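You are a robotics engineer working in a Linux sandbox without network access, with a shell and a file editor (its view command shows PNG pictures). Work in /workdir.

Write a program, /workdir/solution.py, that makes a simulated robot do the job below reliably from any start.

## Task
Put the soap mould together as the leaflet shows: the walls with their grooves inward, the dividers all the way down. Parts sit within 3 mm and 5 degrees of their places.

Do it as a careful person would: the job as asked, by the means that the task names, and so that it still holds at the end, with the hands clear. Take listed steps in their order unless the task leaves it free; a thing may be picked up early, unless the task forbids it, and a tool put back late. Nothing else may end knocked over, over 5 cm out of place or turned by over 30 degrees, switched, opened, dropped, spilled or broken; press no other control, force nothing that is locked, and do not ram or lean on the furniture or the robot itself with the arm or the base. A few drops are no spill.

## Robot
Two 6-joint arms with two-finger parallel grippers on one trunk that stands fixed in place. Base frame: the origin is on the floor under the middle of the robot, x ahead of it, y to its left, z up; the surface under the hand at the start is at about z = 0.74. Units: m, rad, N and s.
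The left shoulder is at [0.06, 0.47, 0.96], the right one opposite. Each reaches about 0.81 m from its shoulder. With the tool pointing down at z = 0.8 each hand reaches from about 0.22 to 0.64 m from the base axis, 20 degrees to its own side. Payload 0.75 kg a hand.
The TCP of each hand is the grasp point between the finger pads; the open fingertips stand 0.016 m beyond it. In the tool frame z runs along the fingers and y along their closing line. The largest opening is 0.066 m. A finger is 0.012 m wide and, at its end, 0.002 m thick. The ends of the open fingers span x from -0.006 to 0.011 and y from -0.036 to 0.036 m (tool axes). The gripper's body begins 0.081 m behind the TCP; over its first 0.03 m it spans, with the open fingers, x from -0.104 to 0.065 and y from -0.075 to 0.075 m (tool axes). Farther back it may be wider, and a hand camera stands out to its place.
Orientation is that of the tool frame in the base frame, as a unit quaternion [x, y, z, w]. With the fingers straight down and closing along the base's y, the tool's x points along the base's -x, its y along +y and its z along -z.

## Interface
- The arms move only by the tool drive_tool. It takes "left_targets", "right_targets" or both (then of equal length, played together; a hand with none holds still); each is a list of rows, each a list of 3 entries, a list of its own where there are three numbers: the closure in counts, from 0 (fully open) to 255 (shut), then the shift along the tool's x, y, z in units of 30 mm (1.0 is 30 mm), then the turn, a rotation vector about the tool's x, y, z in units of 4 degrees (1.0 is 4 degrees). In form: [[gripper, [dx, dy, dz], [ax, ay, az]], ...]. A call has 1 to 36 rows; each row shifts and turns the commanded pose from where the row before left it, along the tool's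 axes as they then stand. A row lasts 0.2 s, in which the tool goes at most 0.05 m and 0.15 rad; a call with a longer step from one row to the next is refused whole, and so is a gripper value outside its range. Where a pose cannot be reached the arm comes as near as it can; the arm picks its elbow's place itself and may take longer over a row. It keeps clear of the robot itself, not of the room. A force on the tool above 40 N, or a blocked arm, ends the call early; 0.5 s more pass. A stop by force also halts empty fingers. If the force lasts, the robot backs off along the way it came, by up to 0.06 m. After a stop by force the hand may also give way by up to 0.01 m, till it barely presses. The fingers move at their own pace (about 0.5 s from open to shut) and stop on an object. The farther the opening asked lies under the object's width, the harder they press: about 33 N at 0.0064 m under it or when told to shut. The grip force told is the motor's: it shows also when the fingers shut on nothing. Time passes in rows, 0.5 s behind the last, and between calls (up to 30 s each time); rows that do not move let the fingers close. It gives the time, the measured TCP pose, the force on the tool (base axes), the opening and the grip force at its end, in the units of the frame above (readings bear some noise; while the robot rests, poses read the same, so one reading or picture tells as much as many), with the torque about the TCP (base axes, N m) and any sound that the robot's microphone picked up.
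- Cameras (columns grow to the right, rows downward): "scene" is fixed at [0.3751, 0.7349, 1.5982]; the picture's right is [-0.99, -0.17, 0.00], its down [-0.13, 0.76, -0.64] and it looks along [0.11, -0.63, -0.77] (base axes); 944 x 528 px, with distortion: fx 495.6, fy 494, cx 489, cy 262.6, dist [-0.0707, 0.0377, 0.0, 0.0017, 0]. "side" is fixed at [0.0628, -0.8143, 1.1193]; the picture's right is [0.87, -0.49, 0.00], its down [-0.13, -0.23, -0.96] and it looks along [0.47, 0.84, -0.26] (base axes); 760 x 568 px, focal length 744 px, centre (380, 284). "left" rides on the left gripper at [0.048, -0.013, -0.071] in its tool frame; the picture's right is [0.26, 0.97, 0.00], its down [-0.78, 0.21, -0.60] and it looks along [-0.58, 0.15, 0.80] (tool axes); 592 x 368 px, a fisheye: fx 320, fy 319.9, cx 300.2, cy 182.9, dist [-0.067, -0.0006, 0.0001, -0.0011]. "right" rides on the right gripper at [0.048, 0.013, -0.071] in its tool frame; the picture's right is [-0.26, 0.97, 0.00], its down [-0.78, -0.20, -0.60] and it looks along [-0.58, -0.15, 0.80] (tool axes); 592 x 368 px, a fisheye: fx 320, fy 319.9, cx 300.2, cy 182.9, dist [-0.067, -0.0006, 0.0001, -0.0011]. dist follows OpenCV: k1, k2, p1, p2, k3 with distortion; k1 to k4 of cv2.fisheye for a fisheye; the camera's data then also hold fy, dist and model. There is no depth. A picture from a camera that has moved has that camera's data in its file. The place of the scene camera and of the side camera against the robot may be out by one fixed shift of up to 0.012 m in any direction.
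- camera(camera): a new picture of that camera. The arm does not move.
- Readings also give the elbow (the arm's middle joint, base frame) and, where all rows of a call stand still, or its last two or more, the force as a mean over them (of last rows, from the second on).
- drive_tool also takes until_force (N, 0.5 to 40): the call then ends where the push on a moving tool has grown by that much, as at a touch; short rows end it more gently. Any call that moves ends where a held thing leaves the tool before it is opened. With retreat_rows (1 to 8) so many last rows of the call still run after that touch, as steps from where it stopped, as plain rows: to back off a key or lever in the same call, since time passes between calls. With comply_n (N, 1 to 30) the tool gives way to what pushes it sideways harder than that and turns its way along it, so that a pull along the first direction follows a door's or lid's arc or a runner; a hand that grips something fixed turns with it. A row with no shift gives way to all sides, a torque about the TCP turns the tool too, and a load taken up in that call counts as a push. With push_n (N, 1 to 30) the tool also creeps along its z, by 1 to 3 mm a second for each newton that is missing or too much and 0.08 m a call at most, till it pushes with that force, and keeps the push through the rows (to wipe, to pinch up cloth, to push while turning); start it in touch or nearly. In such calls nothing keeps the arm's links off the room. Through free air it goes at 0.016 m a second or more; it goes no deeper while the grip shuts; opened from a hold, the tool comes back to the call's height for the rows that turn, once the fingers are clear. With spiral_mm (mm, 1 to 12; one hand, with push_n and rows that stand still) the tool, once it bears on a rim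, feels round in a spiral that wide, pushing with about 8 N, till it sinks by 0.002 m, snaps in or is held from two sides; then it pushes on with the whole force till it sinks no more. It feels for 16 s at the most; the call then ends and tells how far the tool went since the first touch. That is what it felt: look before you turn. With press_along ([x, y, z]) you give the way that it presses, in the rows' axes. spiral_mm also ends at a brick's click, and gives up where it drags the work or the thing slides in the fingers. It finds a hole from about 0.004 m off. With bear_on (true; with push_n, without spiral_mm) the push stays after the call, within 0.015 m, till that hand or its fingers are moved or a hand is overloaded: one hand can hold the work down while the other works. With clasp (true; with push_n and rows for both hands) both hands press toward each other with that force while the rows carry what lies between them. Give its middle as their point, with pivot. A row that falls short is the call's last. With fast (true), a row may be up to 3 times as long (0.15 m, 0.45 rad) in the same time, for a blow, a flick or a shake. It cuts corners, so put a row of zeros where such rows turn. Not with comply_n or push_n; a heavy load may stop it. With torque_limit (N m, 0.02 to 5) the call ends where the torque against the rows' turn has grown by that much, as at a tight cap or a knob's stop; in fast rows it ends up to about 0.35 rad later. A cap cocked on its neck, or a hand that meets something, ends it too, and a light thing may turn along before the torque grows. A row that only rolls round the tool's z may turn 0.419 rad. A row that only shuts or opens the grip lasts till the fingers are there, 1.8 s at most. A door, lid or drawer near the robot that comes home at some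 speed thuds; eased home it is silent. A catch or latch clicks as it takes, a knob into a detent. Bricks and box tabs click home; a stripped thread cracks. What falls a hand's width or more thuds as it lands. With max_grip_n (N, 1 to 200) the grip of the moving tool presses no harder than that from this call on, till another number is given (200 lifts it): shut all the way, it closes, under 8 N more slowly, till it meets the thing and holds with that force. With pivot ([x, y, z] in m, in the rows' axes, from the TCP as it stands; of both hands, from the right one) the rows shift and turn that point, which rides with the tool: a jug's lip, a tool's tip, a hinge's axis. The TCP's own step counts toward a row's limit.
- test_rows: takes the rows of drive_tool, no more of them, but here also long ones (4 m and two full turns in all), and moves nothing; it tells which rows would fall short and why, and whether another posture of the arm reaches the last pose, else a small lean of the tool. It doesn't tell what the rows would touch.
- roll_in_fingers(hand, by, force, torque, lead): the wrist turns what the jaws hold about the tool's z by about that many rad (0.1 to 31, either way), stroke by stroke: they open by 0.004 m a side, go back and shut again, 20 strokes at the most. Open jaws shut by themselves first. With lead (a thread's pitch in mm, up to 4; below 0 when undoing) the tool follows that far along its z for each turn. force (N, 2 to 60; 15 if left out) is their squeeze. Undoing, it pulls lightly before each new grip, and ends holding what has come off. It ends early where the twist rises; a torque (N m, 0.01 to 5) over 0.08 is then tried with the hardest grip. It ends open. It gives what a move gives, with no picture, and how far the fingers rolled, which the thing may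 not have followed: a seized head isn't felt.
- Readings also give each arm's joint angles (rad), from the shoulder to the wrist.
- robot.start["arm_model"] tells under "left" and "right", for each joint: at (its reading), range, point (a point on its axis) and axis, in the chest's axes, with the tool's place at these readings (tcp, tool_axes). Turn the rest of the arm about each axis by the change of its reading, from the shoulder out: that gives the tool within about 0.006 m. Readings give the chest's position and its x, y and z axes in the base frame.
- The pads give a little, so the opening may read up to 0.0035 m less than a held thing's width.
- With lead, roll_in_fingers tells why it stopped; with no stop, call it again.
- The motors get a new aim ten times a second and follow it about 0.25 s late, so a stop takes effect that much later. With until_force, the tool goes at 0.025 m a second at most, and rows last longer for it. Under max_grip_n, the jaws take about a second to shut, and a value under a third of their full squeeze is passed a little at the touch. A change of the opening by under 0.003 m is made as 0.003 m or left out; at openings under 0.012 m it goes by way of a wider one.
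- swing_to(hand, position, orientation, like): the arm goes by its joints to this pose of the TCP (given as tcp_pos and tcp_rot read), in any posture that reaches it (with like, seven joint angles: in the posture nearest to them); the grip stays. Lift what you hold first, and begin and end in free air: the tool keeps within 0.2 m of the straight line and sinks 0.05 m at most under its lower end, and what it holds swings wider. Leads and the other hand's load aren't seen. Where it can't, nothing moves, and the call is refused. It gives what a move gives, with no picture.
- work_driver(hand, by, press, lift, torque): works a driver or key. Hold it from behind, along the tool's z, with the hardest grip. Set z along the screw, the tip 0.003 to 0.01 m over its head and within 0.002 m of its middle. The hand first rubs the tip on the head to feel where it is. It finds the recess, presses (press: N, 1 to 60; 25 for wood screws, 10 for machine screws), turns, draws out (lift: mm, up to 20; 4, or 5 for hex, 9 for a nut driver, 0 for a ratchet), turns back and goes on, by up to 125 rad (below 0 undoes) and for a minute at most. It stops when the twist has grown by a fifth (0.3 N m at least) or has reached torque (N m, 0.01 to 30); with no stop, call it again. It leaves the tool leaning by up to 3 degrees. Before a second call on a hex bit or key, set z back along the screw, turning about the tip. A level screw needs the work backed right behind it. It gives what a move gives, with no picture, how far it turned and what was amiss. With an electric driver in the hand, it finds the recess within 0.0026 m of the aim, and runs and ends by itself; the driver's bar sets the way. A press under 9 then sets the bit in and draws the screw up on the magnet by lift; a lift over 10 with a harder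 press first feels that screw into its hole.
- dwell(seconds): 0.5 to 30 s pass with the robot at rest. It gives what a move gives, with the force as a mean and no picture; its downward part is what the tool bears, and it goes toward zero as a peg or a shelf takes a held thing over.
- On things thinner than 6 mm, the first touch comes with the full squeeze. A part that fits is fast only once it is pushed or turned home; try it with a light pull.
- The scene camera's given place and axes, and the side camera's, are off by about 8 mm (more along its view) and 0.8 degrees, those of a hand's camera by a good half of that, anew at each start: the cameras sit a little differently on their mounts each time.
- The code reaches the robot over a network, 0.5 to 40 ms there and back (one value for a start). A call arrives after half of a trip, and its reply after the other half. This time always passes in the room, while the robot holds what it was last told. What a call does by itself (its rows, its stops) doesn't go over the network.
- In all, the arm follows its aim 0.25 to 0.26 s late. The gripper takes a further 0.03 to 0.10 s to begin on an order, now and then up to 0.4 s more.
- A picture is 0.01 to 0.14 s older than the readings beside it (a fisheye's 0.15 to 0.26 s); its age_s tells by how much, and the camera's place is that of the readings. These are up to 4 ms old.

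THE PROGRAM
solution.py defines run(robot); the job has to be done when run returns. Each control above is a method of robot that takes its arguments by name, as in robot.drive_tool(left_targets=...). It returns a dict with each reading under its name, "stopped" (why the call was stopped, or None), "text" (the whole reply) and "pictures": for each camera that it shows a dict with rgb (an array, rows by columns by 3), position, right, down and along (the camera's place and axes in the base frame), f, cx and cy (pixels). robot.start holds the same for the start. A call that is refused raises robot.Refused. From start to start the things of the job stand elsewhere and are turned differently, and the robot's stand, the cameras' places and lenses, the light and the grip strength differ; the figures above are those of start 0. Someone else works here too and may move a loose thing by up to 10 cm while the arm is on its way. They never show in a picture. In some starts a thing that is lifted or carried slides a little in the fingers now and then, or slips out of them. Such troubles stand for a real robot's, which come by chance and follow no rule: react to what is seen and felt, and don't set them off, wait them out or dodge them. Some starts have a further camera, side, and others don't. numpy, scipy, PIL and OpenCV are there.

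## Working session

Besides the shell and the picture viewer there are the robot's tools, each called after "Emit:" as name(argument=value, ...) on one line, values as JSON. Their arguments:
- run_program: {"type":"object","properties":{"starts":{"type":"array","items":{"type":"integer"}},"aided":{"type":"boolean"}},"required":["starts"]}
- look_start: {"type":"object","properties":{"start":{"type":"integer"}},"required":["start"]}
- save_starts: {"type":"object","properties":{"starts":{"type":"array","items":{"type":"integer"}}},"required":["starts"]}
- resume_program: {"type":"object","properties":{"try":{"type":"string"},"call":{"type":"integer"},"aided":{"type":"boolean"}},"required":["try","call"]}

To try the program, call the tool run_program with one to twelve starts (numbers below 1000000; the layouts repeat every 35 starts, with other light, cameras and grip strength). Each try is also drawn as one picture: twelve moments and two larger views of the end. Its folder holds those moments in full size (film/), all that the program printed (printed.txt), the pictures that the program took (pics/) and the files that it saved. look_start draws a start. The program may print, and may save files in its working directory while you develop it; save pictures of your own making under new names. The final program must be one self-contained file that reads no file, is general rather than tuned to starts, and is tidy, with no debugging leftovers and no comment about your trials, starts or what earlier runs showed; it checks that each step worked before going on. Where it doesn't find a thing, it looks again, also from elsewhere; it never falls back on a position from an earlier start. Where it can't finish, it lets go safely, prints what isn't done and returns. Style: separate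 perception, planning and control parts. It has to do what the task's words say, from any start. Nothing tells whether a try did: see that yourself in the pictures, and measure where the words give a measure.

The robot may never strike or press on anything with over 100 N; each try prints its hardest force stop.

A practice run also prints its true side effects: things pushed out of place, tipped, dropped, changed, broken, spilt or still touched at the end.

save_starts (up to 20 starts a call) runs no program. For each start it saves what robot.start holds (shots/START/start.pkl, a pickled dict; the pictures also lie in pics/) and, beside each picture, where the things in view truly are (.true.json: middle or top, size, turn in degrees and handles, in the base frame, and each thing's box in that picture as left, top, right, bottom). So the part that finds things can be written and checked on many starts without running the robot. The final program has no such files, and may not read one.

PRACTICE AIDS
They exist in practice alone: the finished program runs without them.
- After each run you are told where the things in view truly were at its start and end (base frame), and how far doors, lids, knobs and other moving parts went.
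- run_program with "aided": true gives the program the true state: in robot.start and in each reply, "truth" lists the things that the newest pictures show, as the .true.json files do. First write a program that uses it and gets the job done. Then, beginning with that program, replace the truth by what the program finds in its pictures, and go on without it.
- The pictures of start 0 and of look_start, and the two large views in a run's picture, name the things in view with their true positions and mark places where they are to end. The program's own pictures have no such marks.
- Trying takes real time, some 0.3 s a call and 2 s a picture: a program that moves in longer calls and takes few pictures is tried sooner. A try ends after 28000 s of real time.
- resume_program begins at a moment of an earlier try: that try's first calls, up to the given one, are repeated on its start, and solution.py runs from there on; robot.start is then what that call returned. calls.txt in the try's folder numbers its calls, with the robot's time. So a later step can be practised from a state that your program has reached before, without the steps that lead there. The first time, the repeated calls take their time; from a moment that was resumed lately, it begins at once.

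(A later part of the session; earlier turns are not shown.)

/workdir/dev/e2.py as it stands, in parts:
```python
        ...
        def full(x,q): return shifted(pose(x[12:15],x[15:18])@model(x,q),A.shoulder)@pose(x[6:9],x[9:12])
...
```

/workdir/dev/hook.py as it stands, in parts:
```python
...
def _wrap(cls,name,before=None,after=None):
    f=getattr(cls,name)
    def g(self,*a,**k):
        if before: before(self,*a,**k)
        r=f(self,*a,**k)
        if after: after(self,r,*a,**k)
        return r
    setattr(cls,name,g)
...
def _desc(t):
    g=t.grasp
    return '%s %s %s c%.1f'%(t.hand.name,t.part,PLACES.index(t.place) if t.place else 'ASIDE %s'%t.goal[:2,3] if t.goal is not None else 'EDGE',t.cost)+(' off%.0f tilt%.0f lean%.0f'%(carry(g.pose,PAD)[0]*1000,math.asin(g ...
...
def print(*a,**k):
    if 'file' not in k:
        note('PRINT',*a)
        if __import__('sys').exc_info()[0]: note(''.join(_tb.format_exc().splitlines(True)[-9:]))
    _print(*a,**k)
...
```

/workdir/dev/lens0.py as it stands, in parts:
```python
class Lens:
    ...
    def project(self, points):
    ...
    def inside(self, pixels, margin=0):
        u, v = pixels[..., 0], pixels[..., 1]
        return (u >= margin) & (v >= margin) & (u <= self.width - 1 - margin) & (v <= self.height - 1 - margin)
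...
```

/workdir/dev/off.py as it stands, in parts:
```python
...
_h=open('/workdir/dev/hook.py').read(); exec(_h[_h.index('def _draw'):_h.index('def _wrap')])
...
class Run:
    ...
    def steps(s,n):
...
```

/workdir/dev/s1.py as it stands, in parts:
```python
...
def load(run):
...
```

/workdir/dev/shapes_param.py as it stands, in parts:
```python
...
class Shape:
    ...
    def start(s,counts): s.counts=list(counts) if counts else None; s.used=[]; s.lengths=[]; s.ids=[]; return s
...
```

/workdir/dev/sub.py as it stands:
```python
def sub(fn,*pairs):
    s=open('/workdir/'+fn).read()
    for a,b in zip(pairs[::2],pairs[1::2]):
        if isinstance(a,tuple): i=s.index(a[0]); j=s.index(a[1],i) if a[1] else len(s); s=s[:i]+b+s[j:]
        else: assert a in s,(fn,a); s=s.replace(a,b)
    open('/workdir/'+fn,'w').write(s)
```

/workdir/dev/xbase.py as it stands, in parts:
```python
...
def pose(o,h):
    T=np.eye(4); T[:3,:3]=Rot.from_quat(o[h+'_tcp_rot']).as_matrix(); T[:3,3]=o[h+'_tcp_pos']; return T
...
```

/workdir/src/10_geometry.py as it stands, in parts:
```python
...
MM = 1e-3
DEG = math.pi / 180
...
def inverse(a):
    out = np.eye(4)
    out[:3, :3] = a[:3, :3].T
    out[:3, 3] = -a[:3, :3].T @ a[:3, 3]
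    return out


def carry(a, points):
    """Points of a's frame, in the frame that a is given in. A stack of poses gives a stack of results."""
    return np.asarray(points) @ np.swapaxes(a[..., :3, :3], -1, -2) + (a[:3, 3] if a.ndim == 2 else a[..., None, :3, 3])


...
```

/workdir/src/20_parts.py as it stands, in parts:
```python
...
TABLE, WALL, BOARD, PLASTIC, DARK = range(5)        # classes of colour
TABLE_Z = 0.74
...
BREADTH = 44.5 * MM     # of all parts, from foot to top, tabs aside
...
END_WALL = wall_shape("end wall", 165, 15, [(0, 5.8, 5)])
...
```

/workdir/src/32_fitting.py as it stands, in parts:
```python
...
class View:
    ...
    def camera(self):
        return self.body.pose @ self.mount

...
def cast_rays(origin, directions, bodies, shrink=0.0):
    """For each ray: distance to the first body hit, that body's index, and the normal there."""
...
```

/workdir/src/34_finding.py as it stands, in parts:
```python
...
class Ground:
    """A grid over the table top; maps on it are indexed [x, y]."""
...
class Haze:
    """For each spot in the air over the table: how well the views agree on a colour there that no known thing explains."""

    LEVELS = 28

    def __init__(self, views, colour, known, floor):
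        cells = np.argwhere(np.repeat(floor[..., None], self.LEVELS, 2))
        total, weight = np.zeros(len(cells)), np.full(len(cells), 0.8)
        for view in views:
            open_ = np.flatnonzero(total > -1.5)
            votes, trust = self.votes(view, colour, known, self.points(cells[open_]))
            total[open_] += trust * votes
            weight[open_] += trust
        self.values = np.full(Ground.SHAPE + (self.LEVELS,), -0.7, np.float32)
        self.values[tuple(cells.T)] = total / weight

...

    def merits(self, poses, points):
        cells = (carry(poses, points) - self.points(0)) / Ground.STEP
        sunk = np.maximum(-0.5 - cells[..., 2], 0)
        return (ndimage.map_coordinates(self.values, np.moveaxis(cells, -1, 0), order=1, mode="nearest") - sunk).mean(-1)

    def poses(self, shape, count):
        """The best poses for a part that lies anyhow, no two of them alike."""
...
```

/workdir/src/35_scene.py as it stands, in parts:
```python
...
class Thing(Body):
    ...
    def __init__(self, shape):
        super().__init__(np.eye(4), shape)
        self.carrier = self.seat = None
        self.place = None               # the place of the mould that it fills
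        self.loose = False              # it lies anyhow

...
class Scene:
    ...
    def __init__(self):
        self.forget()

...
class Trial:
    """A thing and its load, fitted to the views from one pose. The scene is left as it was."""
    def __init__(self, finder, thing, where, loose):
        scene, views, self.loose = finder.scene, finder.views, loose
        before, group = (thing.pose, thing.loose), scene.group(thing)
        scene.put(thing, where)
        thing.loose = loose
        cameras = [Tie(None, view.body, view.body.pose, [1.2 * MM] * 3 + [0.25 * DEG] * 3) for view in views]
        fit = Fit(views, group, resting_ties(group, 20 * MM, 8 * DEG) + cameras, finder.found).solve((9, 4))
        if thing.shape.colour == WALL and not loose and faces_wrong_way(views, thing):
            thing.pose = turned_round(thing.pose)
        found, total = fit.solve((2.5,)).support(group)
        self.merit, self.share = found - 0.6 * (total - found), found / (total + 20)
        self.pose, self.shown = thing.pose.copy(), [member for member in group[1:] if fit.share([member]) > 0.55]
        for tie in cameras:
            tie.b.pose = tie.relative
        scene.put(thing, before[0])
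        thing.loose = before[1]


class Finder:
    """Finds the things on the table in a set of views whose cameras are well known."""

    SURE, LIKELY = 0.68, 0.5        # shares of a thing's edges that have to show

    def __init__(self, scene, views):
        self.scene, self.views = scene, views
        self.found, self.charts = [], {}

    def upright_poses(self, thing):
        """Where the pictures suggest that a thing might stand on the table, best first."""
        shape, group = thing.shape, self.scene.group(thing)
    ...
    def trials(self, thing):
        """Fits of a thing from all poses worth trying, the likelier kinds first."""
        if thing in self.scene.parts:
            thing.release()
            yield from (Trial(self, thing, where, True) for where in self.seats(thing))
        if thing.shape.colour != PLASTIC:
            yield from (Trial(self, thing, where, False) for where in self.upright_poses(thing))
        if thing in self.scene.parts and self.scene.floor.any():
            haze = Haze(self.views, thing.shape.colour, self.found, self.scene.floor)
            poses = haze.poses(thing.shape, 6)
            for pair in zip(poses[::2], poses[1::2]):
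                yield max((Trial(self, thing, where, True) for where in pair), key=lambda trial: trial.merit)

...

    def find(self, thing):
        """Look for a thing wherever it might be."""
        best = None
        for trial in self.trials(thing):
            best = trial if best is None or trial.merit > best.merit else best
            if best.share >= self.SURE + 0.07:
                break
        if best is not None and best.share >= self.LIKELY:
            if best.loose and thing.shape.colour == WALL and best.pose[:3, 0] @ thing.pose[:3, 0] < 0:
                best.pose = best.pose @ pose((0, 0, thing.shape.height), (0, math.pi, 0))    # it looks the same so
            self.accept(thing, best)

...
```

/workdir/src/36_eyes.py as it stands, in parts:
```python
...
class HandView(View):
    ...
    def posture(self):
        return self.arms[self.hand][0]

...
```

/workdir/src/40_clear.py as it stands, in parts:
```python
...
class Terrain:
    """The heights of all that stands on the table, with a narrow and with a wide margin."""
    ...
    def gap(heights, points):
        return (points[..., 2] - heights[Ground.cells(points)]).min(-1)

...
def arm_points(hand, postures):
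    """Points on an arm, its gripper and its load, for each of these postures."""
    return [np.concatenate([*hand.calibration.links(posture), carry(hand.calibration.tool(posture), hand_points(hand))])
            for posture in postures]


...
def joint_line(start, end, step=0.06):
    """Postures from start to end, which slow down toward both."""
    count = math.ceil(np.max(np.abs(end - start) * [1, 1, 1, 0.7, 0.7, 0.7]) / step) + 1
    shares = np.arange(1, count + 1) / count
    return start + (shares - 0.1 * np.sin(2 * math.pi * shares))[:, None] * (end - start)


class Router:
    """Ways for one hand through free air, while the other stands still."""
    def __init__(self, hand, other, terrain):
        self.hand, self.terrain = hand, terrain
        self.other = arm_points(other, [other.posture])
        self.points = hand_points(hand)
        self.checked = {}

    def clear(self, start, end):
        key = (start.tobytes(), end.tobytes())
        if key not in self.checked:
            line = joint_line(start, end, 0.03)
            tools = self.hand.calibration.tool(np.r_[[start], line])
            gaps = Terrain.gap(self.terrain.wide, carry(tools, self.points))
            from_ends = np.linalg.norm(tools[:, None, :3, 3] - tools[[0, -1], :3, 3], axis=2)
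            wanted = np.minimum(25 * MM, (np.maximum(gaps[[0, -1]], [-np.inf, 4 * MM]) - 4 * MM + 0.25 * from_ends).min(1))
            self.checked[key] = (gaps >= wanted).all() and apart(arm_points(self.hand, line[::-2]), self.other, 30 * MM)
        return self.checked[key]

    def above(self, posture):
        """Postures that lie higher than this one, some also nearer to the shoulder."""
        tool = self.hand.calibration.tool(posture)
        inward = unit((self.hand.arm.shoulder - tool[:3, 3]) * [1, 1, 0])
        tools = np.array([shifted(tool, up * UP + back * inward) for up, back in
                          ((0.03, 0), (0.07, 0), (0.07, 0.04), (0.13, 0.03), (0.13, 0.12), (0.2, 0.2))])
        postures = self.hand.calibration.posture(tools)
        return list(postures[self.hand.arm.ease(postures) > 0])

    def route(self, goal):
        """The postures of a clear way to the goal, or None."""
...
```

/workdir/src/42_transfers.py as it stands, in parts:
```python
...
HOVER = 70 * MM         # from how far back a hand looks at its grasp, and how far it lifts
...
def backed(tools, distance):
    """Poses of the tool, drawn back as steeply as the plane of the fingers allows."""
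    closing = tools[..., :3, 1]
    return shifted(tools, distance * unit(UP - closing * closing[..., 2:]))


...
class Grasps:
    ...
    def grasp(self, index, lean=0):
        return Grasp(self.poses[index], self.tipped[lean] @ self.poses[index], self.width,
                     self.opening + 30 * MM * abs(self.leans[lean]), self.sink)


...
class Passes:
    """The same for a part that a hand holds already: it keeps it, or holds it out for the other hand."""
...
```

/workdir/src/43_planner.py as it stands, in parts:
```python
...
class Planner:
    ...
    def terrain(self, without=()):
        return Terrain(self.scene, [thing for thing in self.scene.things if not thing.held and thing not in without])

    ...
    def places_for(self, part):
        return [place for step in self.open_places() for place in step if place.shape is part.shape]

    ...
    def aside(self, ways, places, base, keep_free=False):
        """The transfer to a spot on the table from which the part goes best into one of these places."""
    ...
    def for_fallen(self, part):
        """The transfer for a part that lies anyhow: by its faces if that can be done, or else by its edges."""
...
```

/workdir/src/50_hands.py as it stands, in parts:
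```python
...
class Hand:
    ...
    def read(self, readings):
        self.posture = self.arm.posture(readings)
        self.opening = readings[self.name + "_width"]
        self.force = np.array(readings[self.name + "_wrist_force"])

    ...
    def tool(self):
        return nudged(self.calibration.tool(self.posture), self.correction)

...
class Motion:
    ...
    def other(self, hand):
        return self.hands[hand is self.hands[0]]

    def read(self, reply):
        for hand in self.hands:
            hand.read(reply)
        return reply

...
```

```bash
cd /workdir; cat dev/hook.py dev/drops.py dev/off.py dev/d3.py dev/build.sh dev/sub.py dev/sum.py dev/n.sh dev/v.py; ls runs | tail -30
```

```text
# ---- development harness ----
import pickle as _pickle, traceback as _tb, time as _time, os as _os
np.set_printoptions(precision=2, suppress=True, linewidth=200)
_F=[None]; _R=[None]; _N=[0]
def note(*a): print('[%d]'%(len(_R[0].log)-1),*a,file=_F[0],flush=True)
class Rec:
    def __init__(s, robot):
        s.r=robot; s.log=[('start',{},robot.start)]; s.Refused=robot.Refused; s.start=robot.start
    def __getattr__(s,n):
        def f(**k):
            o=getattr(s.r,n)(**k); s.log.append((n,k,o))
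            if o.get('stopped'): note('STOPPED',o['stopped'])
            for l in o['text'].split('\n'):
                if 'sound' in l.lower() or 'hear' in l.lower(): note('SOUND',l[:200])
            return o
        return f
    def save(s):
        def small(n,o):
            P={c:dict(d,rgb=cv2.imencode('.jpg',np.asarray(d['rgb'])[:,:,:3],[cv2.IMWRITE_JPEG_QUALITY,96,cv2.IMWRITE_JPEG_SAMPLING_FACTOR,cv2.IMWRITE_JPEG_SAMPLING_FACTOR_444])[1].tobytes()) for c,d in (o.get('pictures') or {}).items() if n in('start','camera')}
            return dict(o,pictures=P)
        _pickle.dump([(n,k,small(n,o)) for n,k,o in s.log],open('log.pkl','wb'))
def _draw(view,edges,scale=1.5):
    im=cv2.resize(view.picture.rgb.astype(np.uint8),None,fx=scale,fy=scale,interpolation=cv2.INTER_CUBIC)
    b=cv2.resize(view.picture.blind,im.shape[1::-1])>0; im[b]=im[b]//4*3+np.array([0,0,40],np.uint8)
    if edges is not None and len(edges):
        miss,sure=edges.misses(1.0); uv=view.project(edges.world())
        for p,m,s in zip(uv,miss,sure):
            cv2.circle(im,tuple(np.rint(((p+.5)*scale-.5)*16).astype(int)),14,(0,0,255) if s>.4 and abs(m)<1.2 else (255,0,255),-1,cv2.LINE_AA,4)
    return im
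def _wrap(cls,name,before=None,after=None):
    f=getattr(cls,name)
    def g(self,*a,**k):
        if before: before(self,*a,**k)
        r=f(self,*a,**k)
        if after: after(self,r,*a,**k)
        return r
    setattr(cls,name,g)
_LAST=[None]
_wrap(Fit,'solve_warily',after=lambda s,r,*a,**k:_LAST.__setitem__(0,s))
_wrap(Fit,'solve',after=lambda s,r,*a,**k:_LAST.__setitem__(0,s))
_look0=Eyes.look
def _look(self,hands,wanted,*a,**k):
    try: return _look0(self,hands,wanted,*a,**k)
    finally:
        f=_LAST[0]; n=len(_R[0].log)-1
        cv2.imwrite('look%03d.jpg'%n,np.hstack([_draw(v,e) for v,e in zip(f.views,f.edges)])[:,:,::-1],[cv2.IMWRITE_JPEG_QUALITY,92])
        note('  look',' '.join('%s %d/%d'%(str(t)[:5],*f.support(self.scene.group(t))) for t in wanted),'corr',' '.join('%s%s'%(h.name[0],np.round(h.correction[:3]*1000,1)) for h in hands))
Eyes.look=_look
def _desc(t):
    g=t.grasp
    return '%s %s %s c%.1f'%(t.hand.name,t.part,PLACES.index(t.place) if t.place else 'ASIDE %s'%t.goal[:2,3] if t.goal is not None else 'EDGE',t.cost)+(' off%.0f tilt%.0f lean%.0f'%(carry(g.pose,PAD)[0]*1000,math.asin(g.pose[0,2])/DEG,np.linalg.norm(difference(g.target,g.pose)[3:])/DEG) if g else '')+(' MEET %s %s'%(t.meeting[:3,3],_eul(t.meeting)) if t.meeting is not None else '')
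def _eul(p): return Rotation.from_matrix(p[:3,:3]).as_euler('ZYX',degrees=True).round()
_wrap(Steps,'take',before=lambda s,t:note('TAKE',_desc(t)),after=lambda s,r,t:note('  taken w%.1f'%(t.hand.opening*1000),'grip',(inverse(t.part.seat)-t.grasp.pose)[:3,3]*1000))
_wrap(Planner,'for_load',after=lambda s,r,h:note('ONWARD',_desc(r)))
_wrap(Eyes,'survey',after=lambda s,r,v:note('  surveyed',*['LOOSE %s %s %s'%(p,np.round(carry(p.pose,p.shape.bounds.mean(0))*1000),_eul(p.pose)) for p in s.scene.parts if p.loose]))
_wrap(Finder,'find',before=lambda s,t:note('  find',t) if s.scene.floor.any() else 0)
_wrap(Steps,'slide_base',before=lambda s,g,b,w:note('SLIDE',b,w[0][:2,3],'%.0f'%(yaw_of(w[0])/DEG),'->',w[-1][:2,3],'%.0f'%(yaw_of(w[-1])/DEG)),after=lambda s,r,g,b,w:note('  slid, off by',(s.scene.base.pose-w[-1])[:2,3]*1000,'%.1f'%(wrap(yaw_of(s.scene.base.pose)-yaw_of(w[-1]))/DEG)))
_wrap(Steps,'close_in',after=lambda s,r,h,g,w,l:note('  closed in',difference(w.pose@g.target,h.tool)[:3]@(w.pose@g.target)[:3,:3]*1000,'rot',difference(w.pose@g.target,h.tool)[3:]@(w.pose@g.target)[:3,:3]/DEG))
_wrap(Steps,'look_round',before=lambda s:note('LOOK ROUND'))
def _il(s,r,*a):
    g=difference(inverse(s.part.seat),vars(s).setdefault('g0',s.transfer.grasp.pose if s.transfer.grasp else inverse(s.part.seat))); f=_LAST[0]; sp=f.spread(s.part,s.base,s.part.shape.bounds*[1,0,0]).max(0)
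    note('    miss x%.1f y%.1f,%.1f z%.1f,%.1f'%(r[0,0]*1000,*(r[:,1]*1000),*((r[:,2]-s.entry)*1000)),'roll%.1f'%(math.asin((inverse(s.seat)@s.part.pose)[2,1])/DEG),'grip',np.round(g[:3]*1000,1),np.round(g[3:]/DEG,1),'sd',sp*1000,'F',np.round(s.hand.force))
_wrap(Insertion,'look',after=_il)
_wrap(Insertion,'run',after=lambda s,r:note('  PLACED',np.round(s.misses()*1000,1).tolist()))
_reach0=Motion.reach
def _reach(self,goals,*a,**k):
    L={h:[] for h in goals}; f0=self.follow
    def f(paths,**k):
        f0(paths,**k)
        for h in paths: L[h].append(np.round(difference(h.tool,goals[h])[:3]*1000,1).tolist()); _Q.append((h.name,h.load and h.load.shape.name,h.posture,h.aim,paths[h][-1],h.ways,h.lags.copy()))
    self.follow=f
    try: _reach0(self,goals,*a,**k)
    finally: del self.follow
    for h in L: note('      reach',h.name[0],str(L[h]).replace(' ',''))
_Q=[]
Motion.reach=_reach
_wrap(Insertion,'wiggle',before=lambda s:note('    WIGGLE'))
_wrap(Insertion,'draw_out',before=lambda s:note('    DRAW OUT'))
_print=print
def print(*a,**k):
    if 'file' not in k:
        note('PRINT',*a)
        if __import__('sys').exc_info()[0]: note(''.join(_tb.format_exc().splitlines(True)[-9:]))
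    _print(*a,**k)
_run0=run
def run(robot):
    _R[0]=r=Rec(robot); _F[0]=open('notes.txt','w'); t0=_time.time()
    try: _run0(r)
    except Exception as e: note('EXC',_tb.format_exc()); print('EXC',repr(e))
    finally:
        note('real %.0f s, cpu %.0f s'%(_time.time()-t0,_time.process_time())); r.save(); _pickle.dump(_Q,open('lags.pkl','wb'))
def _state(eyes):
    sc=eyes.scene; T=sc.things; H=eyes.hands
    def car(t): return None if t.carrier is None else ('h',H.index(t.carrier)) if t.carrier in H else ('t',T.index(t.carrier))
    return dict(things=[dict(pose=t.pose.copy(),carrier=car(t),seat=None if t.seat is None else t.seat.copy(),place=PLACES.index(t.place) if t.place else None,**{k:v for k,v in vars(t).items() if isinstance(v,(bool,int,float))}) for t in T],
        hands=[dict(offsets=h.calibration.offsets.copy(),mount=h.calibration.mount.copy(),correction=h.correction.copy(),aim=h.aim.copy(),lags=h.lags.copy(),ways=h.ways.copy(),closure=h.closure,width=h.width,cast=eyes.latest[h].cast if h in eyes.latest else None) for h in H],
        calibrated=eyes.calibrated,floor=np.packbits(sc.floor),tall=np.uint8(sc.tall*800))
_S={}
_wrap(Eyes,'look',before=lambda s,hands,wanted,*a,**k:_S.__setitem__(len(_R[0].log)+len(hands),dict(_state(s),kind='look',lookers=[s.hands.index(h) for h in hands],wanted=[s.scene.things.index(t) for t in wanted])))
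_wrap(Eyes,'survey',before=lambda s,views,*a,**k:_S.__setitem__(len(_R[0].log)-1,dict(_state(s),kind='survey',count=len(views))))
_run1=run
def run(robot):
    try: _run1(robot)
    finally: _pickle.dump(_S,open('states.pkl','wb'))
# development only: drop parts on purpose and rescue them
def _drop(steps,part,rng,lift=None):
    P=steps.planner; ways=P.picks(part); h,i=np.unravel_index(ways.costs.argmin(),ways.costs.shape)
    t=ways.transfer(ways.costs.min(),h,i)
    if np.isinf(t.cost): return False
    steps.take(t); hand=t.hand
    w=hand.tool@part.seat; sign=rng.choice([-1,1])
    for s in (sign,-sign,0):
        g=shifted(w,np.r_[rng.uniform(-.02,.02,2),0])@pose(turn=(s*rng.uniform(20,35)*DEG,0,0))@inverse(part.seat)
        if hand.arm.ease(hand.posture_for(g))>0: break
    steps.motion.straight({hand:g}); note('DROP',part)
    try: steps.motion.set_fingers([hand],FULL_OPENING)
    except Trouble: pass
    steps.withdraw(); steps.look_round()
    for t in _R[0].log[-1][2].get('truth',[]): pass
    return True
def _work(self):
    st,P=self.steps,self.planner
    if not hasattr(self,'todo'):
        self.rng=np.random.default_rng(int(abs(_R[0].start['left_tcp_pos'][0])*1e6))
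        self.todo=[self.scene.parts.index(p) for p in []]+[int(self.rng.integers(0,2)),int(self.rng.integers(2,4)),int(self.rng.choice([4,5,6,7]))]
        self.rng.shuffle(self.todo)
    st.look_round()
    while True:
        for hand in self.hands:
            if hand.load is not None: self.carry_out(self.aside_load(hand))
        for part in self.scene.parts:
            if part.loose and not getattr(part,'tried',0)>2:
                part.tried=getattr(part,'tried',0)+1
                t=P.for_fallen(part); note('FALLEN',_desc(t))
                if np.isfinite(t.cost):
                    st.take(t); self.carry_out(self.aside_load(t.hand)); note('RESCUED',part); part.tried=9
        if not self.todo: return True
        _drop(st,self.scene.parts[self.todo.pop()],self.rng)
def _aside_load(self,hand):
    P,part=self.planner,hand.load
    t=P.aside(Passes(P,part,hand,inverse(part.seat),hand.width),P.places_for(part),self.scene.base.pose); note('ONWARD',_desc(t))
    if np.isinf(t.cost): raise Trouble('no way on')
    return t
Job.work=_work; Job.aside_load=_aside_load; Job.MOST_UNREST=4
# offline access to logged tries, with the present sources
import glob,pickle,sys,os
for _f in sorted(glob.glob('/workdir/src/*.py')): exec(compile(open(_f).read(),_f,'exec'))
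np.set_printoptions(precision=2,suppress=True,linewidth=200)
_h=open('/workdir/dev/hook.py').read(); exec(_h[_h.index('def _draw'):_h.index('def _wrap')])
class Fake:
    class Refused(Exception): pass
    def __init__(s,L,n): s.L=L; s.n=n; s.start=L[0][2]
    def __getattr__(s,name):
        def f(**k):
            s.n+=1; assert s.L[s.n][0]==name,(s.n,name,s.L[s.n][0]); return s.L[s.n][2]
        return f
class Run:
    def __init__(s,name):
        if name.isdigit(): name=os.path.basename(sorted(glob.glob('/workdir/runs/*_start'+name))[-1])
        s.name=name; s.dir='/workdir/runs/'+name; s.L=pickle.load(open(s.dir+'/log.pkl','rb')); s.S=pickle.load(open(s.dir+'/states.pkl','rb'))
        for _,_,o in s.L:
            for d in (o.get('pictures') or {}).values():
                if isinstance(d['rgb'],bytes): d['rgb']=cv2.imdecode(np.frombuffer(d['rgb'],np.uint8),1)
    def steps(s,n):
        S=s.S[n]; r=Fake(s.L,n); st=Steps(r); sc=st.scene
        for t,d in zip(sc.things,S['things']):
            vars(t).update({k:copy.copy(v) for k,v in d.items()}); c=d['carrier']
            t.carrier=None if c is None else st.hands[c[1]] if c[0]=='h' else sc.things[c[1]]
            if c and c[0]=='h': t.carrier.load=t
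            t.place=None if d['place'] is None else PLACES[d['place']]
            if t.place: t.seat=min(t.place.seats,key=lambda q:np.abs(q-t.seat).sum())
        m=max(i for i in range(n+1) if 'left_tcp_pos' in s.L[i][2])
        for h,d in zip(st.hands,S['hands']):
            h.calibration.offsets,h.calibration.mount=d['offsets'].copy(),d['mount'].copy()
            for k in('correction','aim','lags','ways','closure','width'): setattr(h,k,copy.copy(d.get(k,0)))
            h.read(s.L[m][2])
            if d['cast'] is not None: st.eyes.latest[h]=Picture(s.L[0][2]['pictures'][h.name],d['cast'])
        st.eyes.calibrated=S['calibrated']; sc.floor=np.unpackbits(S['floor']).reshape(-1)[:sc.floor.size].reshape(sc.floor.shape)>0; sc.tall=np.float32(S['tall'])/800
        st.robot=r; return st
    def look(s,n):
        """steps, lookers, wanted: ready for eyes.look"""
        st=s.steps(n); S=s.S[n]; st.robot.n=n-len(S['lookers'])-1
        return st,[st.hands[i] for i in S['lookers']],[st.scene.things[i] for i in S['wanted']]
    def survey(s,n):
        """steps, views"""
        st=s.steps(n); views=[]; k=n
        while len(views)<s.S[n]['count']:
            if s.L[k][0]=='dwell':
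                c=[]
                while s.L[k+1+len(c)][0]=='camera': c.append(st.hands[s.L[k+1+len(c)][1]['camera']=='right'])
                views=[(k,c)]*len(c)+views
            k-=1
        out=[]
        for k in sorted({k for k,_ in views}):
            st.robot.n=k-1; out+=st.eyes.views(dict(views)[k])
        m=max(i for i in range(n+1) if 'left_tcp_pos' in s.L[i][2]); st.motion.read(s.L[m][2])
        return st,out
    def truth(s,n):
        while 'truth' not in s.L[n][2]: n-=1
        return s.L[n][2]['truth']
def show(fit,name='m',scale=1.2,cols=2,views=None):
    T=[_draw(v,e,scale) for v,e in zip(fit.views,fit.edges) if views is None or v in views]
    while len(T)%cols: T.append(T[0]*0)
    cv2.imwrite('/workdir/v/%s.png'%name,np.vstack([np.hstack(T[i:i+cols]) for i in range(0,len(T),cols)])[:,:,::-1])
# survey of a logged try
exec(open('dev/off.py').read())
import time
R=Run(sys.argv[1]); n=int(sys.argv[2]); st,views=R.survey(n)
t0=Trial.__init__
def eul(p): return Rotation.from_matrix(p[:3,:3]).as_euler('ZYX',degrees=True).round()
def tr(s,f,t,w,l):
    t0(s,f,t,w,l); print('  ',t,'L'*l,w[:3,3]*1000//1,eul(w),'->',s.pose[:3,3]*1000//1,eul(s.pose),'merit %.0f share %.2f'%(s.merit,s.share),'shown %d/%d'%(len(s.shown),len(f.scene.group(t))-1) if t.shape.colour==BOARD else '')
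Trial.__init__=tr
T=time.time()
try: print('lost',list(map(str,st.eyes.survey(views))),'%.0f s'%(time.time()-T))
except Trouble as e: print(e)
if not R.S[n]['calibrated']:
    for h in st.hands: print(h.calibration.offsets/h.calibration.SPREAD,h.calibration.mount[:3,3]*1000)
for t in st.scene.parts:
    if t.loose: print('LOOSE',t,carry(t.pose,t.shape.bounds.mean(0))*1000//1,eul(t.pose))
if len(sys.argv)>3:
    for t in R.truth(n): print(t['name'],t['centre'],t['yaw'])
f=Fit(views,[t for t in st.scene.things if not t.held],[]); f.edges=[Edges(v,f.bodies).search(2.5) for v in views]
print('shares',[round(f.share([t]),2) for t in f.bodies])
L=[t for t in st.scene.parts if t.loose]
best=sorted(zip(views,f.edges),key=lambda p:-p[1].of(L or f.bodies).sum() if len(p[1]) else 0)[:4]
show(f,'m',1.2,2,[v for v,_ in best])
#!/bin/bash
# build.sh [extra files]: joins the sources into solution.py
cd /workdir; python3 - "$@" <<'PY'
import glob,sys
parts=[open(f).read().strip('\n') for f in sorted(glob.glob('src/*.py'))+sys.argv[1:]]
open('solution.py','w').write('\n\n\n'.join(parts)+'\n')
PY
python3 -c "import solution" && wc -l solution.py
def sub(fn,*pairs):
    s=open('/workdir/'+fn).read()
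    for a,b in zip(pairs[::2],pairs[1::2]):
        if isinstance(a,tuple): i=s.index(a[0]); j=s.index(a[1],i) if a[1] else len(s); s=s[:i]+b+s[j:]
        else: assert a in s,(fn,a); s=s.replace(a,b)
    open('/workdir/'+fn,'w').write(s)
import sys,glob,re
for d in sorted(glob.glob('runs/%s_*'%sys.argv[1]),key=lambda d:int(d.split('start')[1])):
    out=[]
    for l in open(d+'/notes.txt'):
        m=re.match(r'\[(\d+)\] +(\S+) ?(.*)',l)
        if not m: continue
        n,k,r=m.groups()
        if k=='TAKE': w=r.split(); out.append(' %s:%s%s%s'%(n,w[0][0],w[1][:2],w[3][0]))
        elif k in('DROP','RESCUED'): out.append(' %s:%s %s'%(n,k,r))
        elif k=='surveyed' and r: out.append(' {%s}'%r)
        elif k=='SLIDE': out.append(' %s:SL'%n)
        elif k=='WIGGLE': out.append('w')
        elif k=='DRAW': out.append('D')
        elif k=='PLACED': out.append('+')
        elif k in('PRINT','EXC','SOUND'): out.append(' <%s %s>'%(n,r.replace('Setback: ','')[:70]))
        elif k=='real': out.append(' | '+r)
    print(d[5:],''.join(out))
#!/bin/bash
# n.sh START [grep pattern]
d=$(ls -d /workdir/runs/*_start$1 | tail -1); echo $d
if [ -n "$2" ]; then grep -E "$2" $d/notes.txt; else grep -vE '^ ' $d/notes.txt; fi
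import sys,glob,cv2,numpy as np
# v.py START "n1,n2" [scale] [cols]
d=sorted(glob.glob('runs/*_start%s'%sys.argv[1]))[-1] if not '/' in sys.argv[1] else sys.argv[1]
sc=float(sys.argv[3]) if len(sys.argv)>3 else 0.8
ims=[cv2.imread('%s/look%03d.jpg'%(d,int(n))) for n in sys.argv[2].split(',')]
T=[]
for n,im in zip(sys.argv[2].split(','),ims):
    for k in range(im.shape[1]//888):
        t=cv2.resize(im[:,k*888:(k+1)*888],None,fx=sc,fy=sc,interpolation=cv2.INTER_AREA if sc<1 else cv2.INTER_CUBIC); cv2.putText(t,n,(5,22),0,0.7,(0,255,255),2); T.append(t)
c=int(sys.argv[4]) if len(sys.argv)>4 else 2
while len(T)%c: T.append(T[0]*0)
cv2.imwrite('v/m.png',np.vstack([np.hstack(T[i:i+c]) for i in range(0,len(T),c)]))
016_start3
016_start4
016_start5
016_start6
017_start10
017_start11
017_start12
017_start13
017_start14
017_start15
017_start16
017_start17
017_start18
017_start7
017_start8
017_start9
018_start12
018_start19
018_start20
018_start21
018_start22
018_start23
018_start24
018_start25
018_start26
018_start27
018_start28
018_start8
019_start22
019_start27
```

```bash
cd /workdir; python3 dev/d3.py 019_start22 133 t 2>&1 | tail -40; python3 dev/sum.py 019
```

```text
   base  [477. -61. 740.] [173.   0.   0.] -> [477. -62. 740.] [173.  -0.   0.] merit 1736 share 0.96 shown 0/0
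   rack  [ 538. -342.  739.] [-64.  -0.   0.] -> [ 538. -342.  739.] [-65.  -0.   0.] merit 1903 share 0.79 shown 3/3
   side wall  [490. 171. 740.] [161.   0.   0.] -> [490. 171. 740.] [161.   0.  -0.] merit 1209 share 0.88 
   side wall  [615. 278. 740.] [2. 0. 0.] -> [615. 279. 739.] [ 2. -0.  0.] merit 1045 share 0.80 
   end wall  [429. 386. 740.] [153.   0.   0.] -> [429. 387. 740.] [153.   0.   0.] merit 471 share 0.91 
   end wall  [733. 354. 740.] [169.   0.   0.] -> [733. 354. 739.] [169.  -0.  -0.] merit 393 share 0.86 
   short divider L [ 539. -355.  812.] [ 25.   0. -21.] -> [ 537. -355.  808.] [ 24.   3. -27.] merit -136 share 0.23 
   short divider L [ 548. -363.  745.] [25. -0. -0.] -> [ 540. -350.  745.] [25. -0. 10.] merit -54 share 0.29 
   short divider L [690. -57. 766.] [-88.  11.  30.] -> [682. -62. 766.] [-93.   0.  31.] merit 97 share 0.44 
   short divider L [669. -65. 804.] [ -88.   11. -150.] -> [661. -57. 803.] [ -92.    1. -148.] merit 37 share 0.39 
   short divider L [666. -29. 808.] [-101.  -10. -146.] -> [670. -34. 792.] [ -94.   -0. -146.] merit 47 share 0.40 
   short divider L [689. -41. 772.] [-101.  -10.   34.] -> [687. -34. 763.] [-98.  -5.  31.] merit 34 share 0.39 
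   short divider L [ 891. -495.  939.] [-26. -90. -77.] -> [ 891. -499.  924.] [  4. -86. -98.] merit -84 share 0.14 
   short divider L [ 901. -452.  939.] [-26. -90. 103.] -> [ 894. -443.  933.] [  7. -78.  72.] merit -106 share 0.10 
   short divider L [ 892. -467.  929.] [-36.  82. -87.] -> [ 890. -467.  909.] [ 13.  83. -18.] merit -137 share 0.03 
   short divider L [ 920. -433.  929.] [-36.  82.  93.] -> [ 925. -441.  916.] [  6.  83. 153.] merit -135 share 0.03 
   short divider L [ 903. -471.  918.] [-101.  -40.  179.] -> [ 897. -477.  896.] [ -96.  -31. -174.] merit -128 share 0.12 
   short divider L [ 896. -499.  884.] [-101.  -40.   -1.] -> [ 885. -490.  878.] [-116.  -46.   23.] merit -142 share 0.08 
   short divider L [ 900. -467.  890.] [ 78. -32.   4.] -> [ 887. -459.  892.] [ 77. -37.   9.] merit -139 share 0.05 
   short divider L [ 898. -491.  927.] [  78.  -32. -176.] -> [ 888. -496.  918.] [ 79. -37. 178.] merit -166 share 0.04 
lost ['short divider'] 10 s
LOOSE short divider [ 534. -345.  841.] [ 25.   0. -21.]
soap mould base [0.477, -0.062, 0.765] 172.0
long side wall [0.491, 0.171, 0.762] 161.0
short end wall [0.43, 0.385, 0.762] 152.0
long side wall [0.615, 0.278, 0.762] 2.0
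short end wall [0.733, 0.352, 0.762] 169.0
long divider [0.508, -0.279, 0.768] 25.0
short divider [0.527, -0.32, 0.777] 25.0
short divider [0.532, -0.337, 0.792] 25.0
short divider [0.567, -0.404, 0.777] 25.0
divider rack [0.537, -0.342, 0.754] -65.0
shares [0.96, 0.74, 0.86, 0.79, 0.92, 0.86, 0.88, 0.49, 0.06, 0.87]
019_start22  35:lenE 47:DROP end wall 84:rshE 96:DROP short divider {LOOSE short divider [ 535. -345.  842.] [ 25.   0. -21.]} <133 not found: short divider> {LOOSE short divider [ 535. -345.  842.] [ 25.   0. -21.]} <167 not found: short divider> {LOOSE short divider [ 535. -345.  842.] [ 25.   0. -21.]} <201 not found: short divider> {LOOSE short divider [ 535. -345.  842.] [ 25.   0. -21.]} <235 not found: short divider> <236 Not in place: side wall, side wall, end wall, end wall, long divider, > | 312 s, cpu 64 s
019_start27  35:rloE 47:DROP long divider {LOOSE long divider [703.  -2. 771.] [-81.   1.  28.]} 84:lenE 97:DROP end wall {LOOSE end wall [661. 461. 747.] [173.   0.  89.] LOOSE long divider [703.  -2. 771.] [-81.   1.  28.]} <134 not found: long divider> {LOOSE end wall [660. 461. 748.] [173.   0.  90.] LOOSE long divider [703.  -2. 771.] [-81.   1.  28.]} <168 not found: long divider> {LOOSE end wall [661. 460. 748.] [173.   0.  89.] LOOSE long divider [703.  -2. 771.] [-81.   1.  28.]} <202 not found: long divider> {LOOSE end wall [660. 460. 748.] [173.   0.  90.] LOOSE long divider [706. -18. 771.] [100.  -2. -26.]} 236:lenE 247:renA <248 the right hand finds no clear way> <257 Not in place: side wall, side wall, end wall, end wall, long divider, > | 387 s, cpu 81 s
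```

```bash
cd /workdir; cat > /tmp/e.py <<'E'
exec(open('/workdir/dev/sub.py').read())
sub('src/34_finding.py',
('    def __init__(self, views, colour, known, floor):','    def merits('),'''    def __init__(self, views, colour, known, floor, last):
        away = np.linalg.norm(Ground.POINTS - last[:2], axis=2)
        cells = np.argwhere(np.repeat((floor & (away < self.REACH))[..., None], self.LEVELS, 2))
        total, weight = np.zeros(len(cells)), np.full(len(cells), 0.8)
        for view in views:
            open_ = np.flatnonzero(total > -1.5)
            votes, trust = self.votes(view, colour, known, floor, self.points(cells[open_]))
            total[open_] += trust * votes
            weight[open_] += trust
        self.values = np.full(Ground.SHAPE + (self.LEVELS,), -0.7, np.float32)
        self.values[tuple(cells.T)] = total / weight

    @staticmethod
    def points(cells):
        return np.r_[Ground.ORIGIN, TABLE_Z + Ground.STEP / 2] + Ground.STEP * cells

    @staticmethod
    def backdrop(view, colour, known, floor):
        """For every second pixel: the distance to a known thing, and whether this colour is to be expected there anyway."""
        lens, eye = view.picture.lens, view.camera[:3, 3]
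        pixels = np.moveaxis(np.mgrid[:lens.height:2, :lens.width:2][::-1], 0, -1)
        rays = lens.rays(pixels.reshape(-1, 2)) @ view.camera[:3, :3].T
        depth, index, _ = cast_rays(eye, rays, known)
        on_table = floor[Ground.cells(eye + rays * (eye[2] - TABLE_Z) / np.maximum(-rays[:, 2:], 1e-3))]
        expected = np.where(index < 0, ~on_table, np.array([thing.shape.colour == colour for thing in known])[index])
        return depth.reshape(pixels.shape[:2]), cv2.dilate(np.uint8(expected).reshape(pixels.shape[:2]), np.ones((3, 3)))

    def votes(self, view, colour, known, floor, points):
        picture, local = view.picture, carry(inverse(view.camera), points)
        depth, expected = self.backdrop(view, colour, known, floor)
        places, distance = picture.lens.project(local), np.linalg.norm(local, axis=1)
        column, row = np.clip(np.rint(places).astype(int), 0, [picture.lens.width - 1, picture.lens.height - 1]).T
        shown, dark = picture.colours[row, column, colour], picture.colours[row, column, DARK]
        trust = picture.lens.inside(places) & (picture.blind[row, column] == 0) & (local[:, 2] > 0.3 * distance) \\
            & (distance < depth[row // 2, column // 2] + 2 * MM)
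        votes = shown * (1 - 0.75 * expected[row // 2, column // 2]) - (1 - shown - dark)
        return votes, trust * (1 - 0.7 * dark) * np.minimum(0.4 / distance, 1) ** 2

''',
'    LEVELS = 28\n','    LEVELS = 28\n    REACH = 0.4         # from where a part was last\n')
sub('src/35_scene.py','self.found, self.scene.floor)','self.found, self.scene.floor, thing.pose[:3, 3])')
E
python3 /tmp/e.py; python3 dev/d3.py 019_start22 133 t 2>&1 | tail -32 | grep -v wall
```

```text
   base  [477. -61. 740.] [173.   0.   0.] -> [477. -62. 740.] [173.  -0.   0.] merit 1736 share 0.96 shown 0/0
   rack  [ 538. -342.  739.] [-64.  -0.   0.] -> [ 538. -342.  739.] [-65.  -0.   0.] merit 1903 share 0.79 shown 3/3
   short divider L [ 539. -355.  812.] [ 25.   0. -21.] -> [ 537. -355.  808.] [ 24.   3. -27.] merit -136 share 0.23 
   short divider L [ 548. -363.  745.] [25. -0. -0.] -> [ 540. -350.  745.] [25. -0. 10.] merit -54 share 0.29 
   short divider L [ 541. -337.  800.] [-153.  -10. -174.] -> [ 538. -348.  795.] [-149.   -1.  179.] merit -100 share 0.23 
   short divider L [ 536. -345.  756.] [-153.  -10.    6.] -> [ 539. -351.  742.] [-154.   -7.    6.] merit -32 share 0.32 
   short divider L [ 537. -345.  753.] [30. -1. -7.] -> [ 538. -346.  748.] [29. -2. -1.] merit -57 share 0.29 
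   short divider L [ 534. -340.  797.] [ 30.  -1. 173.] -> [ 533. -345.  797.] [ 34.  -6. 179.] merit -87 share 0.25 
   short divider L [ 540. -354.  759.] [ 26.   6. -20.] -> [ 541. -354.  765.] [ 25.  -0. -34.] merit 100 share 0.47 
   short divider L [ 537. -338.  800.] [ 26.   6. 160.] -> [ 529. -330.  802.] [ 25.  -0. 143.] merit 74 share 0.44 
   short divider L [ 535. -351.  759.] [25. 16. -9.] -> [ 540. -354.  751.] [25.  8. -7.] merit -39 share 0.31 
   short divider L [ 543. -339.  801.] [ 25.  16. 171.] -> [ 538. -346.  799.] [ 25.   4. 169.] merit -20 share 0.33 
   short divider L [ 531. -329.  803.] [ 26.   0. 144.] -> [ 529. -329.  804.] [ 25.  -0. 140.] merit 172 share 0.54 
   short divider L [ 542. -353.  767.] [ 26.   0. -36.] -> [ 541. -355.  769.] [ 25.  -0. -40.] merit 404 share 0.78 
lost [] 9 s
LOOSE short divider [ 532. -337.  793.] [ 25.  -0. -40.]
soap mould base [0.477, -0.062, 0.765] 172.0
long divider [0.508, -0.279, 0.768] 25.0
short divider [0.527, -0.32, 0.777] 25.0
short divider [0.532, -0.337, 0.792] 25.0
short divider [0.567, -0.404, 0.777] 25.0
divider rack [0.537, -0.342, 0.754] -65.0
shares [0.96, 0.83, 0.86, 0.79, 0.92, 0.86, 0.88, 0.64, 0.79, 0.89]
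```

```bash
cd /workdir; cat > /tmp/e.py <<'E'
exec(open('/workdir/dev/sub.py').read())
sub('src/35_scene.py',
'''            poses = haze.poses(thing.shape, 6)
''','''            poses = haze.poses(thing.shape, 8)
''',
('    def find(self, thing):','        if best is not None and best.share >= self.LIKELY'),'''    def polished(self, thing, best):
        """Try poses round the best fit of a loose part, in case that has caught on the wrong edges."""
        random, middle = np.random.default_rng(0), pose(thing.shape.bounds.mean(0))
        for _ in range(16):
            if best.share < self.PLAIN:
                step = pose(random.normal(size=3) * [8 * MM, 3 * MM, 5 * MM], random.normal(size=3) * [14 * DEG, 3 * DEG, 3 * DEG])
                best = max(best, Trial(self, thing, best.pose @ middle @ step @ inverse(middle), True), key=Trial.worth)
        return best

    def find(self, thing):
        """Look for a thing wherever it might be."""
        best = None
        for trial in self.trials(thing):
            best = max(best or trial, trial, key=Trial.worth)
            if best.share >= self.PLAIN:
                break
        if best is not None and best.loose:
            best = self.polished(thing, best)
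''',
'key=lambda trial: trial.merit','key=Trial.worth',
'''        thing.loose = before[1]

''','''        thing.loose = before[1]

    def worth(self):
        return self.merit

''',
'    SURE, LIKELY = 0.68, 0.5        #','    PLAIN, SURE, LIKELY = 0.75, 0.68, 0.55      #')
E
python3 /tmp/e.py; python3 dev/d3.py 019_start27 84 t 2>&1 | tail -52 | grep -v wall; python3 -c "
import pickle;S=pickle.load(open('runs/019_start27/states.pkl','rb'));print([k for k in S if S[k]['kind']=='survey'])"
```

```text
   base  [490. -21. 740.] [173.  -0.   0.] -> [491. -23. 740.] [173.  -0.  -0.] merit 1673 share 0.94 shown 0/0
   rack  [ 479. -292.  739.] [-65.  -0.   0.] -> [ 480. -294.  739.] [-65.   0.   0.] merit 1759 share 0.85 shown 3/3
   long divider L [ 462. -228.  817.] [ 25.  -1. -22.] -> [ 457. -224.  806.] [ 26.   6. -13.] merit -360 share 0.14 
   long divider L [ 451. -231.  745.] [25. -0.  0.] -> [ 450. -228.  758.] [28.  7. -3.] merit -344 share 0.14 
   long divider L [ 442. -191.  737.] [-158.    0.  -28.] -> [ 439. -185.  741.] [-158.   -0.  -40.] merit 484 share 0.69 
   long divider L [ 450. -210.  776.] [-158.    0.  152.] -> [ 450. -211.  775.] [-158.   -0.  140.] merit 628 share 0.79 
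lost [] 7 s
LOOSE long divider [ 444. -198.  758.] [-158.   -0.  140.]
soap mould base [0.491, -0.024, 0.765] -8.0
long divider [0.442, -0.2, 0.759] 21.0
short divider [0.467, -0.273, 0.777] 24.0
short divider [0.486, -0.315, 0.777] 24.0
short divider [0.505, -0.357, 0.777] 24.0
divider rack [0.476, -0.294, 0.754] -66.0
shares [0.95, 0.78, 0.82, 0.78, 0.84, 0.92, 0.78, 0.79, 0.8, 0.83]
[35, 84, 134, 168, 202, 236]
```

```bash
cd /workdir; dev/n.sh 27 . | tail -40 | cut -c1-220; cat dev/q3.py
```

```text
  File "solution.py", line 2304, in look_round
    raise Trouble("not found: " + ", ".join(map(str, lost)))
<run_path>.Trouble: not found: long divider
[169] LOOK ROUND
[202]   find long divider
[202]   surveyed LOOSE end wall [661. 460. 748.] [173.   0.  89.] LOOSE long divider [703.  -2. 771.] [-81.   1.  28.]
[202] PRINT Setback: not found: long divider
[202]        ~~~~~~~~~^^
  File "solution.py", line 2771, in _work
    st.look_round()
    ~~~~~~~~~~~~~^^
  File "solution.py", line 2676, in g
    r=f(self,*a,**k)
  File "solution.py", line 2304, in look_round
    raise Trouble("not found: " + ", ".join(map(str, lost)))
<run_path>.Trouble: not found: long divider
[203] LOOK ROUND
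[236]   find long divider
[236]   surveyed LOOSE end wall [660. 460. 748.] [173.   0.  90.] LOOSE long divider [706. -18. 771.] [100.  -2. -26.]
[236] FALLEN left end wall EDGE c1.6 off40 tilt-5 lean0
[236] TAKE left end wall EDGE c1.6 off40 tilt-5 lean0
[239]   look end w 142/146 corr l[-0.4 -0.8 -1.1]
[242]       reach l [[-0.6,-2.1,-0.9],[-0.7,-0.4,-1.2]]
[244]   look end w 158/160 corr l[-0.1 -0.2 -0.3]
[245]   closed in [-0.04 -0.92 -2.25] rot [ 0.1   0.12 -0.3 ]
[247]   taken w44.4 grip [-0.15 -2.24 -0.  ]
[247] ONWARD right end wall ASIDE [ 0.31 -0.2 ] c17.7 off-25 tilt15 lean0 MEET [ 0.32 -0.05  0.9 ] [ 60. -18.  38.]
[247] TAKE right end wall ASIDE [ 0.31 -0.2 ] c17.7 off-25 tilt15 lean0 MEET [ 0.32 -0.05  0.9 ] [ 60. -18.  38.]
[248] PRINT Setback: the right hand finds no clear way
[248]     ~~~~~~~~~~~~~~~^^^^^^^^^^
  File "solution.py", line 2676, in g
    r=f(self,*a,**k)
  File "solution.py", line 2333, in take
    self.travel(hand, backed(part.pose @ grasp.target, HOVER))
    ~~~~~~~~~~~^^^^^^^^^^^^^^^^^^^^^^^^^^^^^^^^^^^^^^^^^^^^^^^
  File "solution.py", line 2264, in travel
    raise Trouble(f"the {hand.name} hand finds no clear way")
<run_path>.Trouble: the right hand finds no clear way
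[257] PRINT Not in place: side wall, side wall, end wall, end wall, long divider, short divider, short divider, short divider
[257] real 387 s, cpu 81 s
exec(open('/workdir/dev/off.py').read())
import time
exec(_h[_h.index('def _desc'):_h.index("_wrap(Steps,'take'")])
r=Run('018_start12'); st=r.steps(106); sc=st.scene; P=st.planner
for h in st.hands: h.posture=h.home.copy()
sc.put(sc.base,flat_pose(.353,.03,TABLE_Z,0))
for p,xy in zip(sc.parts[:4],((.7,.1),(.7,.2),(.7,.3),(.7,.4))): p.pose=flat_pose(*xy,TABLE_Z,0)
rng=np.random.default_rng(1)
for part in (sc.parts[0],sc.parts[2],sc.parts[4],sc.parts[5]):
  old=part.pose
  for k in range(3):
    x,y=(rng.uniform(.35,.5),rng.uniform(.28,.45)) if part.shape.colour==WALL else (rng.uniform(.28,.5),-rng.uniform(.16,.22))
    part.release(); part.pose=flat_pose(x,y,TABLE_Z+part.shape.thickness/2,rng.uniform(-.5,.5)+math.pi*rng.integers(2))@pose(turn=(rng.choice([-1,1])*math.pi/2,0,0))@pose((0,0,-BREADTH/2))
    t0=time.time(); t=P.for_fallen(part); print(_desc(t),'%.1fs'%(time.time()-t0))
    if np.isfinite(t.cost):
        h=t.hand; h.load,h.width,part.carrier,part.seat=part,BREADTH,h,inverse(t.grasp.pose); t0=time.time()
        print('     ->',_desc(P.for_load(h)),'%.1fs'%(time.time()-t0)); h.load=None
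  part.release(); part.loose=False; part.pose=old
  for pl in [pl for pl in PLACES if pl.shape is part.shape and part.shape is not SHORT_DIVIDER]:
      q=P.free_parts(part.shape)[0]; q.place,q.carrier,q.seat,q.pose=pl,sc.base,pl.seats[0],sc.base.pose@pl.seats[0]
```

```bash
cd /workdir; cat > dev/q4.py <<'E'
exec(open('/workdir/dev/off.py').read())
import time
exec(_h[_h.index('def _desc'):_h.index("_wrap(Steps,'take'")])
r=Run('019_start27'); st=r.steps(244); sc=st.scene; P=st.planner
L,Rr=st.hands; part=[p for p in sc.parts if p.loose and p.shape is END_WALL][0]
t=P.for_fallen(part); print(_desc(t))
st.motion.read(r.L[247][2]); L.load,L.width,part.carrier,part.seat=L,BREADTH,L,inverse(t.grasp.pose); L.load=part; part.loose=False
t=P.aside(Passes(P,part,L,inverse(part.seat),L.width),P.places_for(part),sc.base.pose); print(_desc(t))
L.posture=L.calibration.posture(t.meeting@inverse(part.seat)); Rr.posture=Rr.home.copy(); L.correction*=0
goal=Rr.calibration.posture(backed(t.meeting@t.grasp.target,HOVER))
print(goal,L.posture)
R=Router(Rr,L,P.terrain())
a=arm_points(Rr,[goal])[0]; d,i=cKDTree(R.other[0]).query(a); print(d.min(),d.argmin(),len(a),i[d.argmin()],len(R.other[0]))
print(R.route(goal) is not None)
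E
python3 dev/q4.py
```

```text
left end wall EDGE c0.8 off40 tilt-5 lean0
right end wall ASIDE [ 0.38 -0.52] c17.3 off-25 tilt10 lean0 MEET [ 0.32 -0.05  0.9 ] [ 60. -18.  38.]
[0.55 0.34 1.61 0.91 1.28 2.29] [-1.31  0.49  1.57  1.16  0.73  0.25]
0.0314823778226332 344 400 393 504
True
```

```bash
cd /workdir; cat > /tmp/e.py <<'E'
exec(open('/workdir/dev/sub.py').read())
sub('src/40_clear.py',
'''        self.other = arm_points(other, [other.posture])
''','''        self.other = cKDTree(arm_points(other, [other.posture])[0])
''',
('    def clear(self, start, end):','    def above('),'''    @staticmethod
    def wide_enough(gaps, tools, wanted, least):
        """Whether gaps along a way are as wanted; toward the way's ends they may narrow to what they are there."""
        from_ends = np.linalg.norm(tools[:, None, :3, 3] - tools[[0, -1], :3, 3], axis=2)
        at_ends = np.maximum(gaps[[0, -1]] - 4 * MM, [-np.inf, least])
        return (gaps >= np.minimum(wanted, (at_ends + 0.25 * from_ends).min(1))).all()

    def clear(self, start, end):
        key = (start.tobytes(), end.tobytes())
        if key not in self.checked:
            self.checked[key] = self.clear_of_things(start, end) and self.clear_of_arm(start, end)
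        return self.checked[key]

    def clear_of_things(self, start, end):
        tools = self.hand.calibration.tool(np.r_[[start], joint_line(start, end, 0.03)])
        return self.wide_enough(Terrain.gap(self.terrain.wide, carry(tools, self.points)), tools, 25 * MM, 0)

    def clear_of_arm(self, start, end):
        line = np.r_[[start], joint_line(start, end)]
        gaps = [min(self.other.query(points, distance_upper_bound=0.05)[0].min(), 0.05) for points in arm_points(self.hand, line)]
        return self.wide_enough(np.array(gaps), self.hand.calibration.tool(line), 30 * MM, 14 * MM)

''')
E
python3 /tmp/e.py; python3 dev/q4.py; sed -i 's/Job.MOST_UNREST=4/Job.MOST_UNREST=5/' dev/drops.py; dev/build.sh dev/hook.py dev/drops.py
```

```text
left end wall EDGE c0.8 off40 tilt-5 lean0
right end wall ASIDE [ 0.38 -0.52] c17.3 off-25 tilt10 lean0 MEET [ 0.32 -0.05  0.9 ] [ 60. -18.  38.]
[0.55 0.34 1.61 0.91 1.28 2.29] [-1.31  0.49  1.57  1.16  0.73  0.25]
2821 solution.pyTraceback (most recent call last):
  File "/workdir/dev/q4.py", line 13, in <module>
    a=arm_points(Rr,[goal])[0]; d,i=cKDTree(R.other[0]).query(a); print(d.min(),d.argmin(),len(a),i[d.argmin()],len(R.other[0]))
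                                            ~~~~~~~^^^
TypeError: 'scipy.spatial._ckdtree.cKDTree' object is not subscriptable
```

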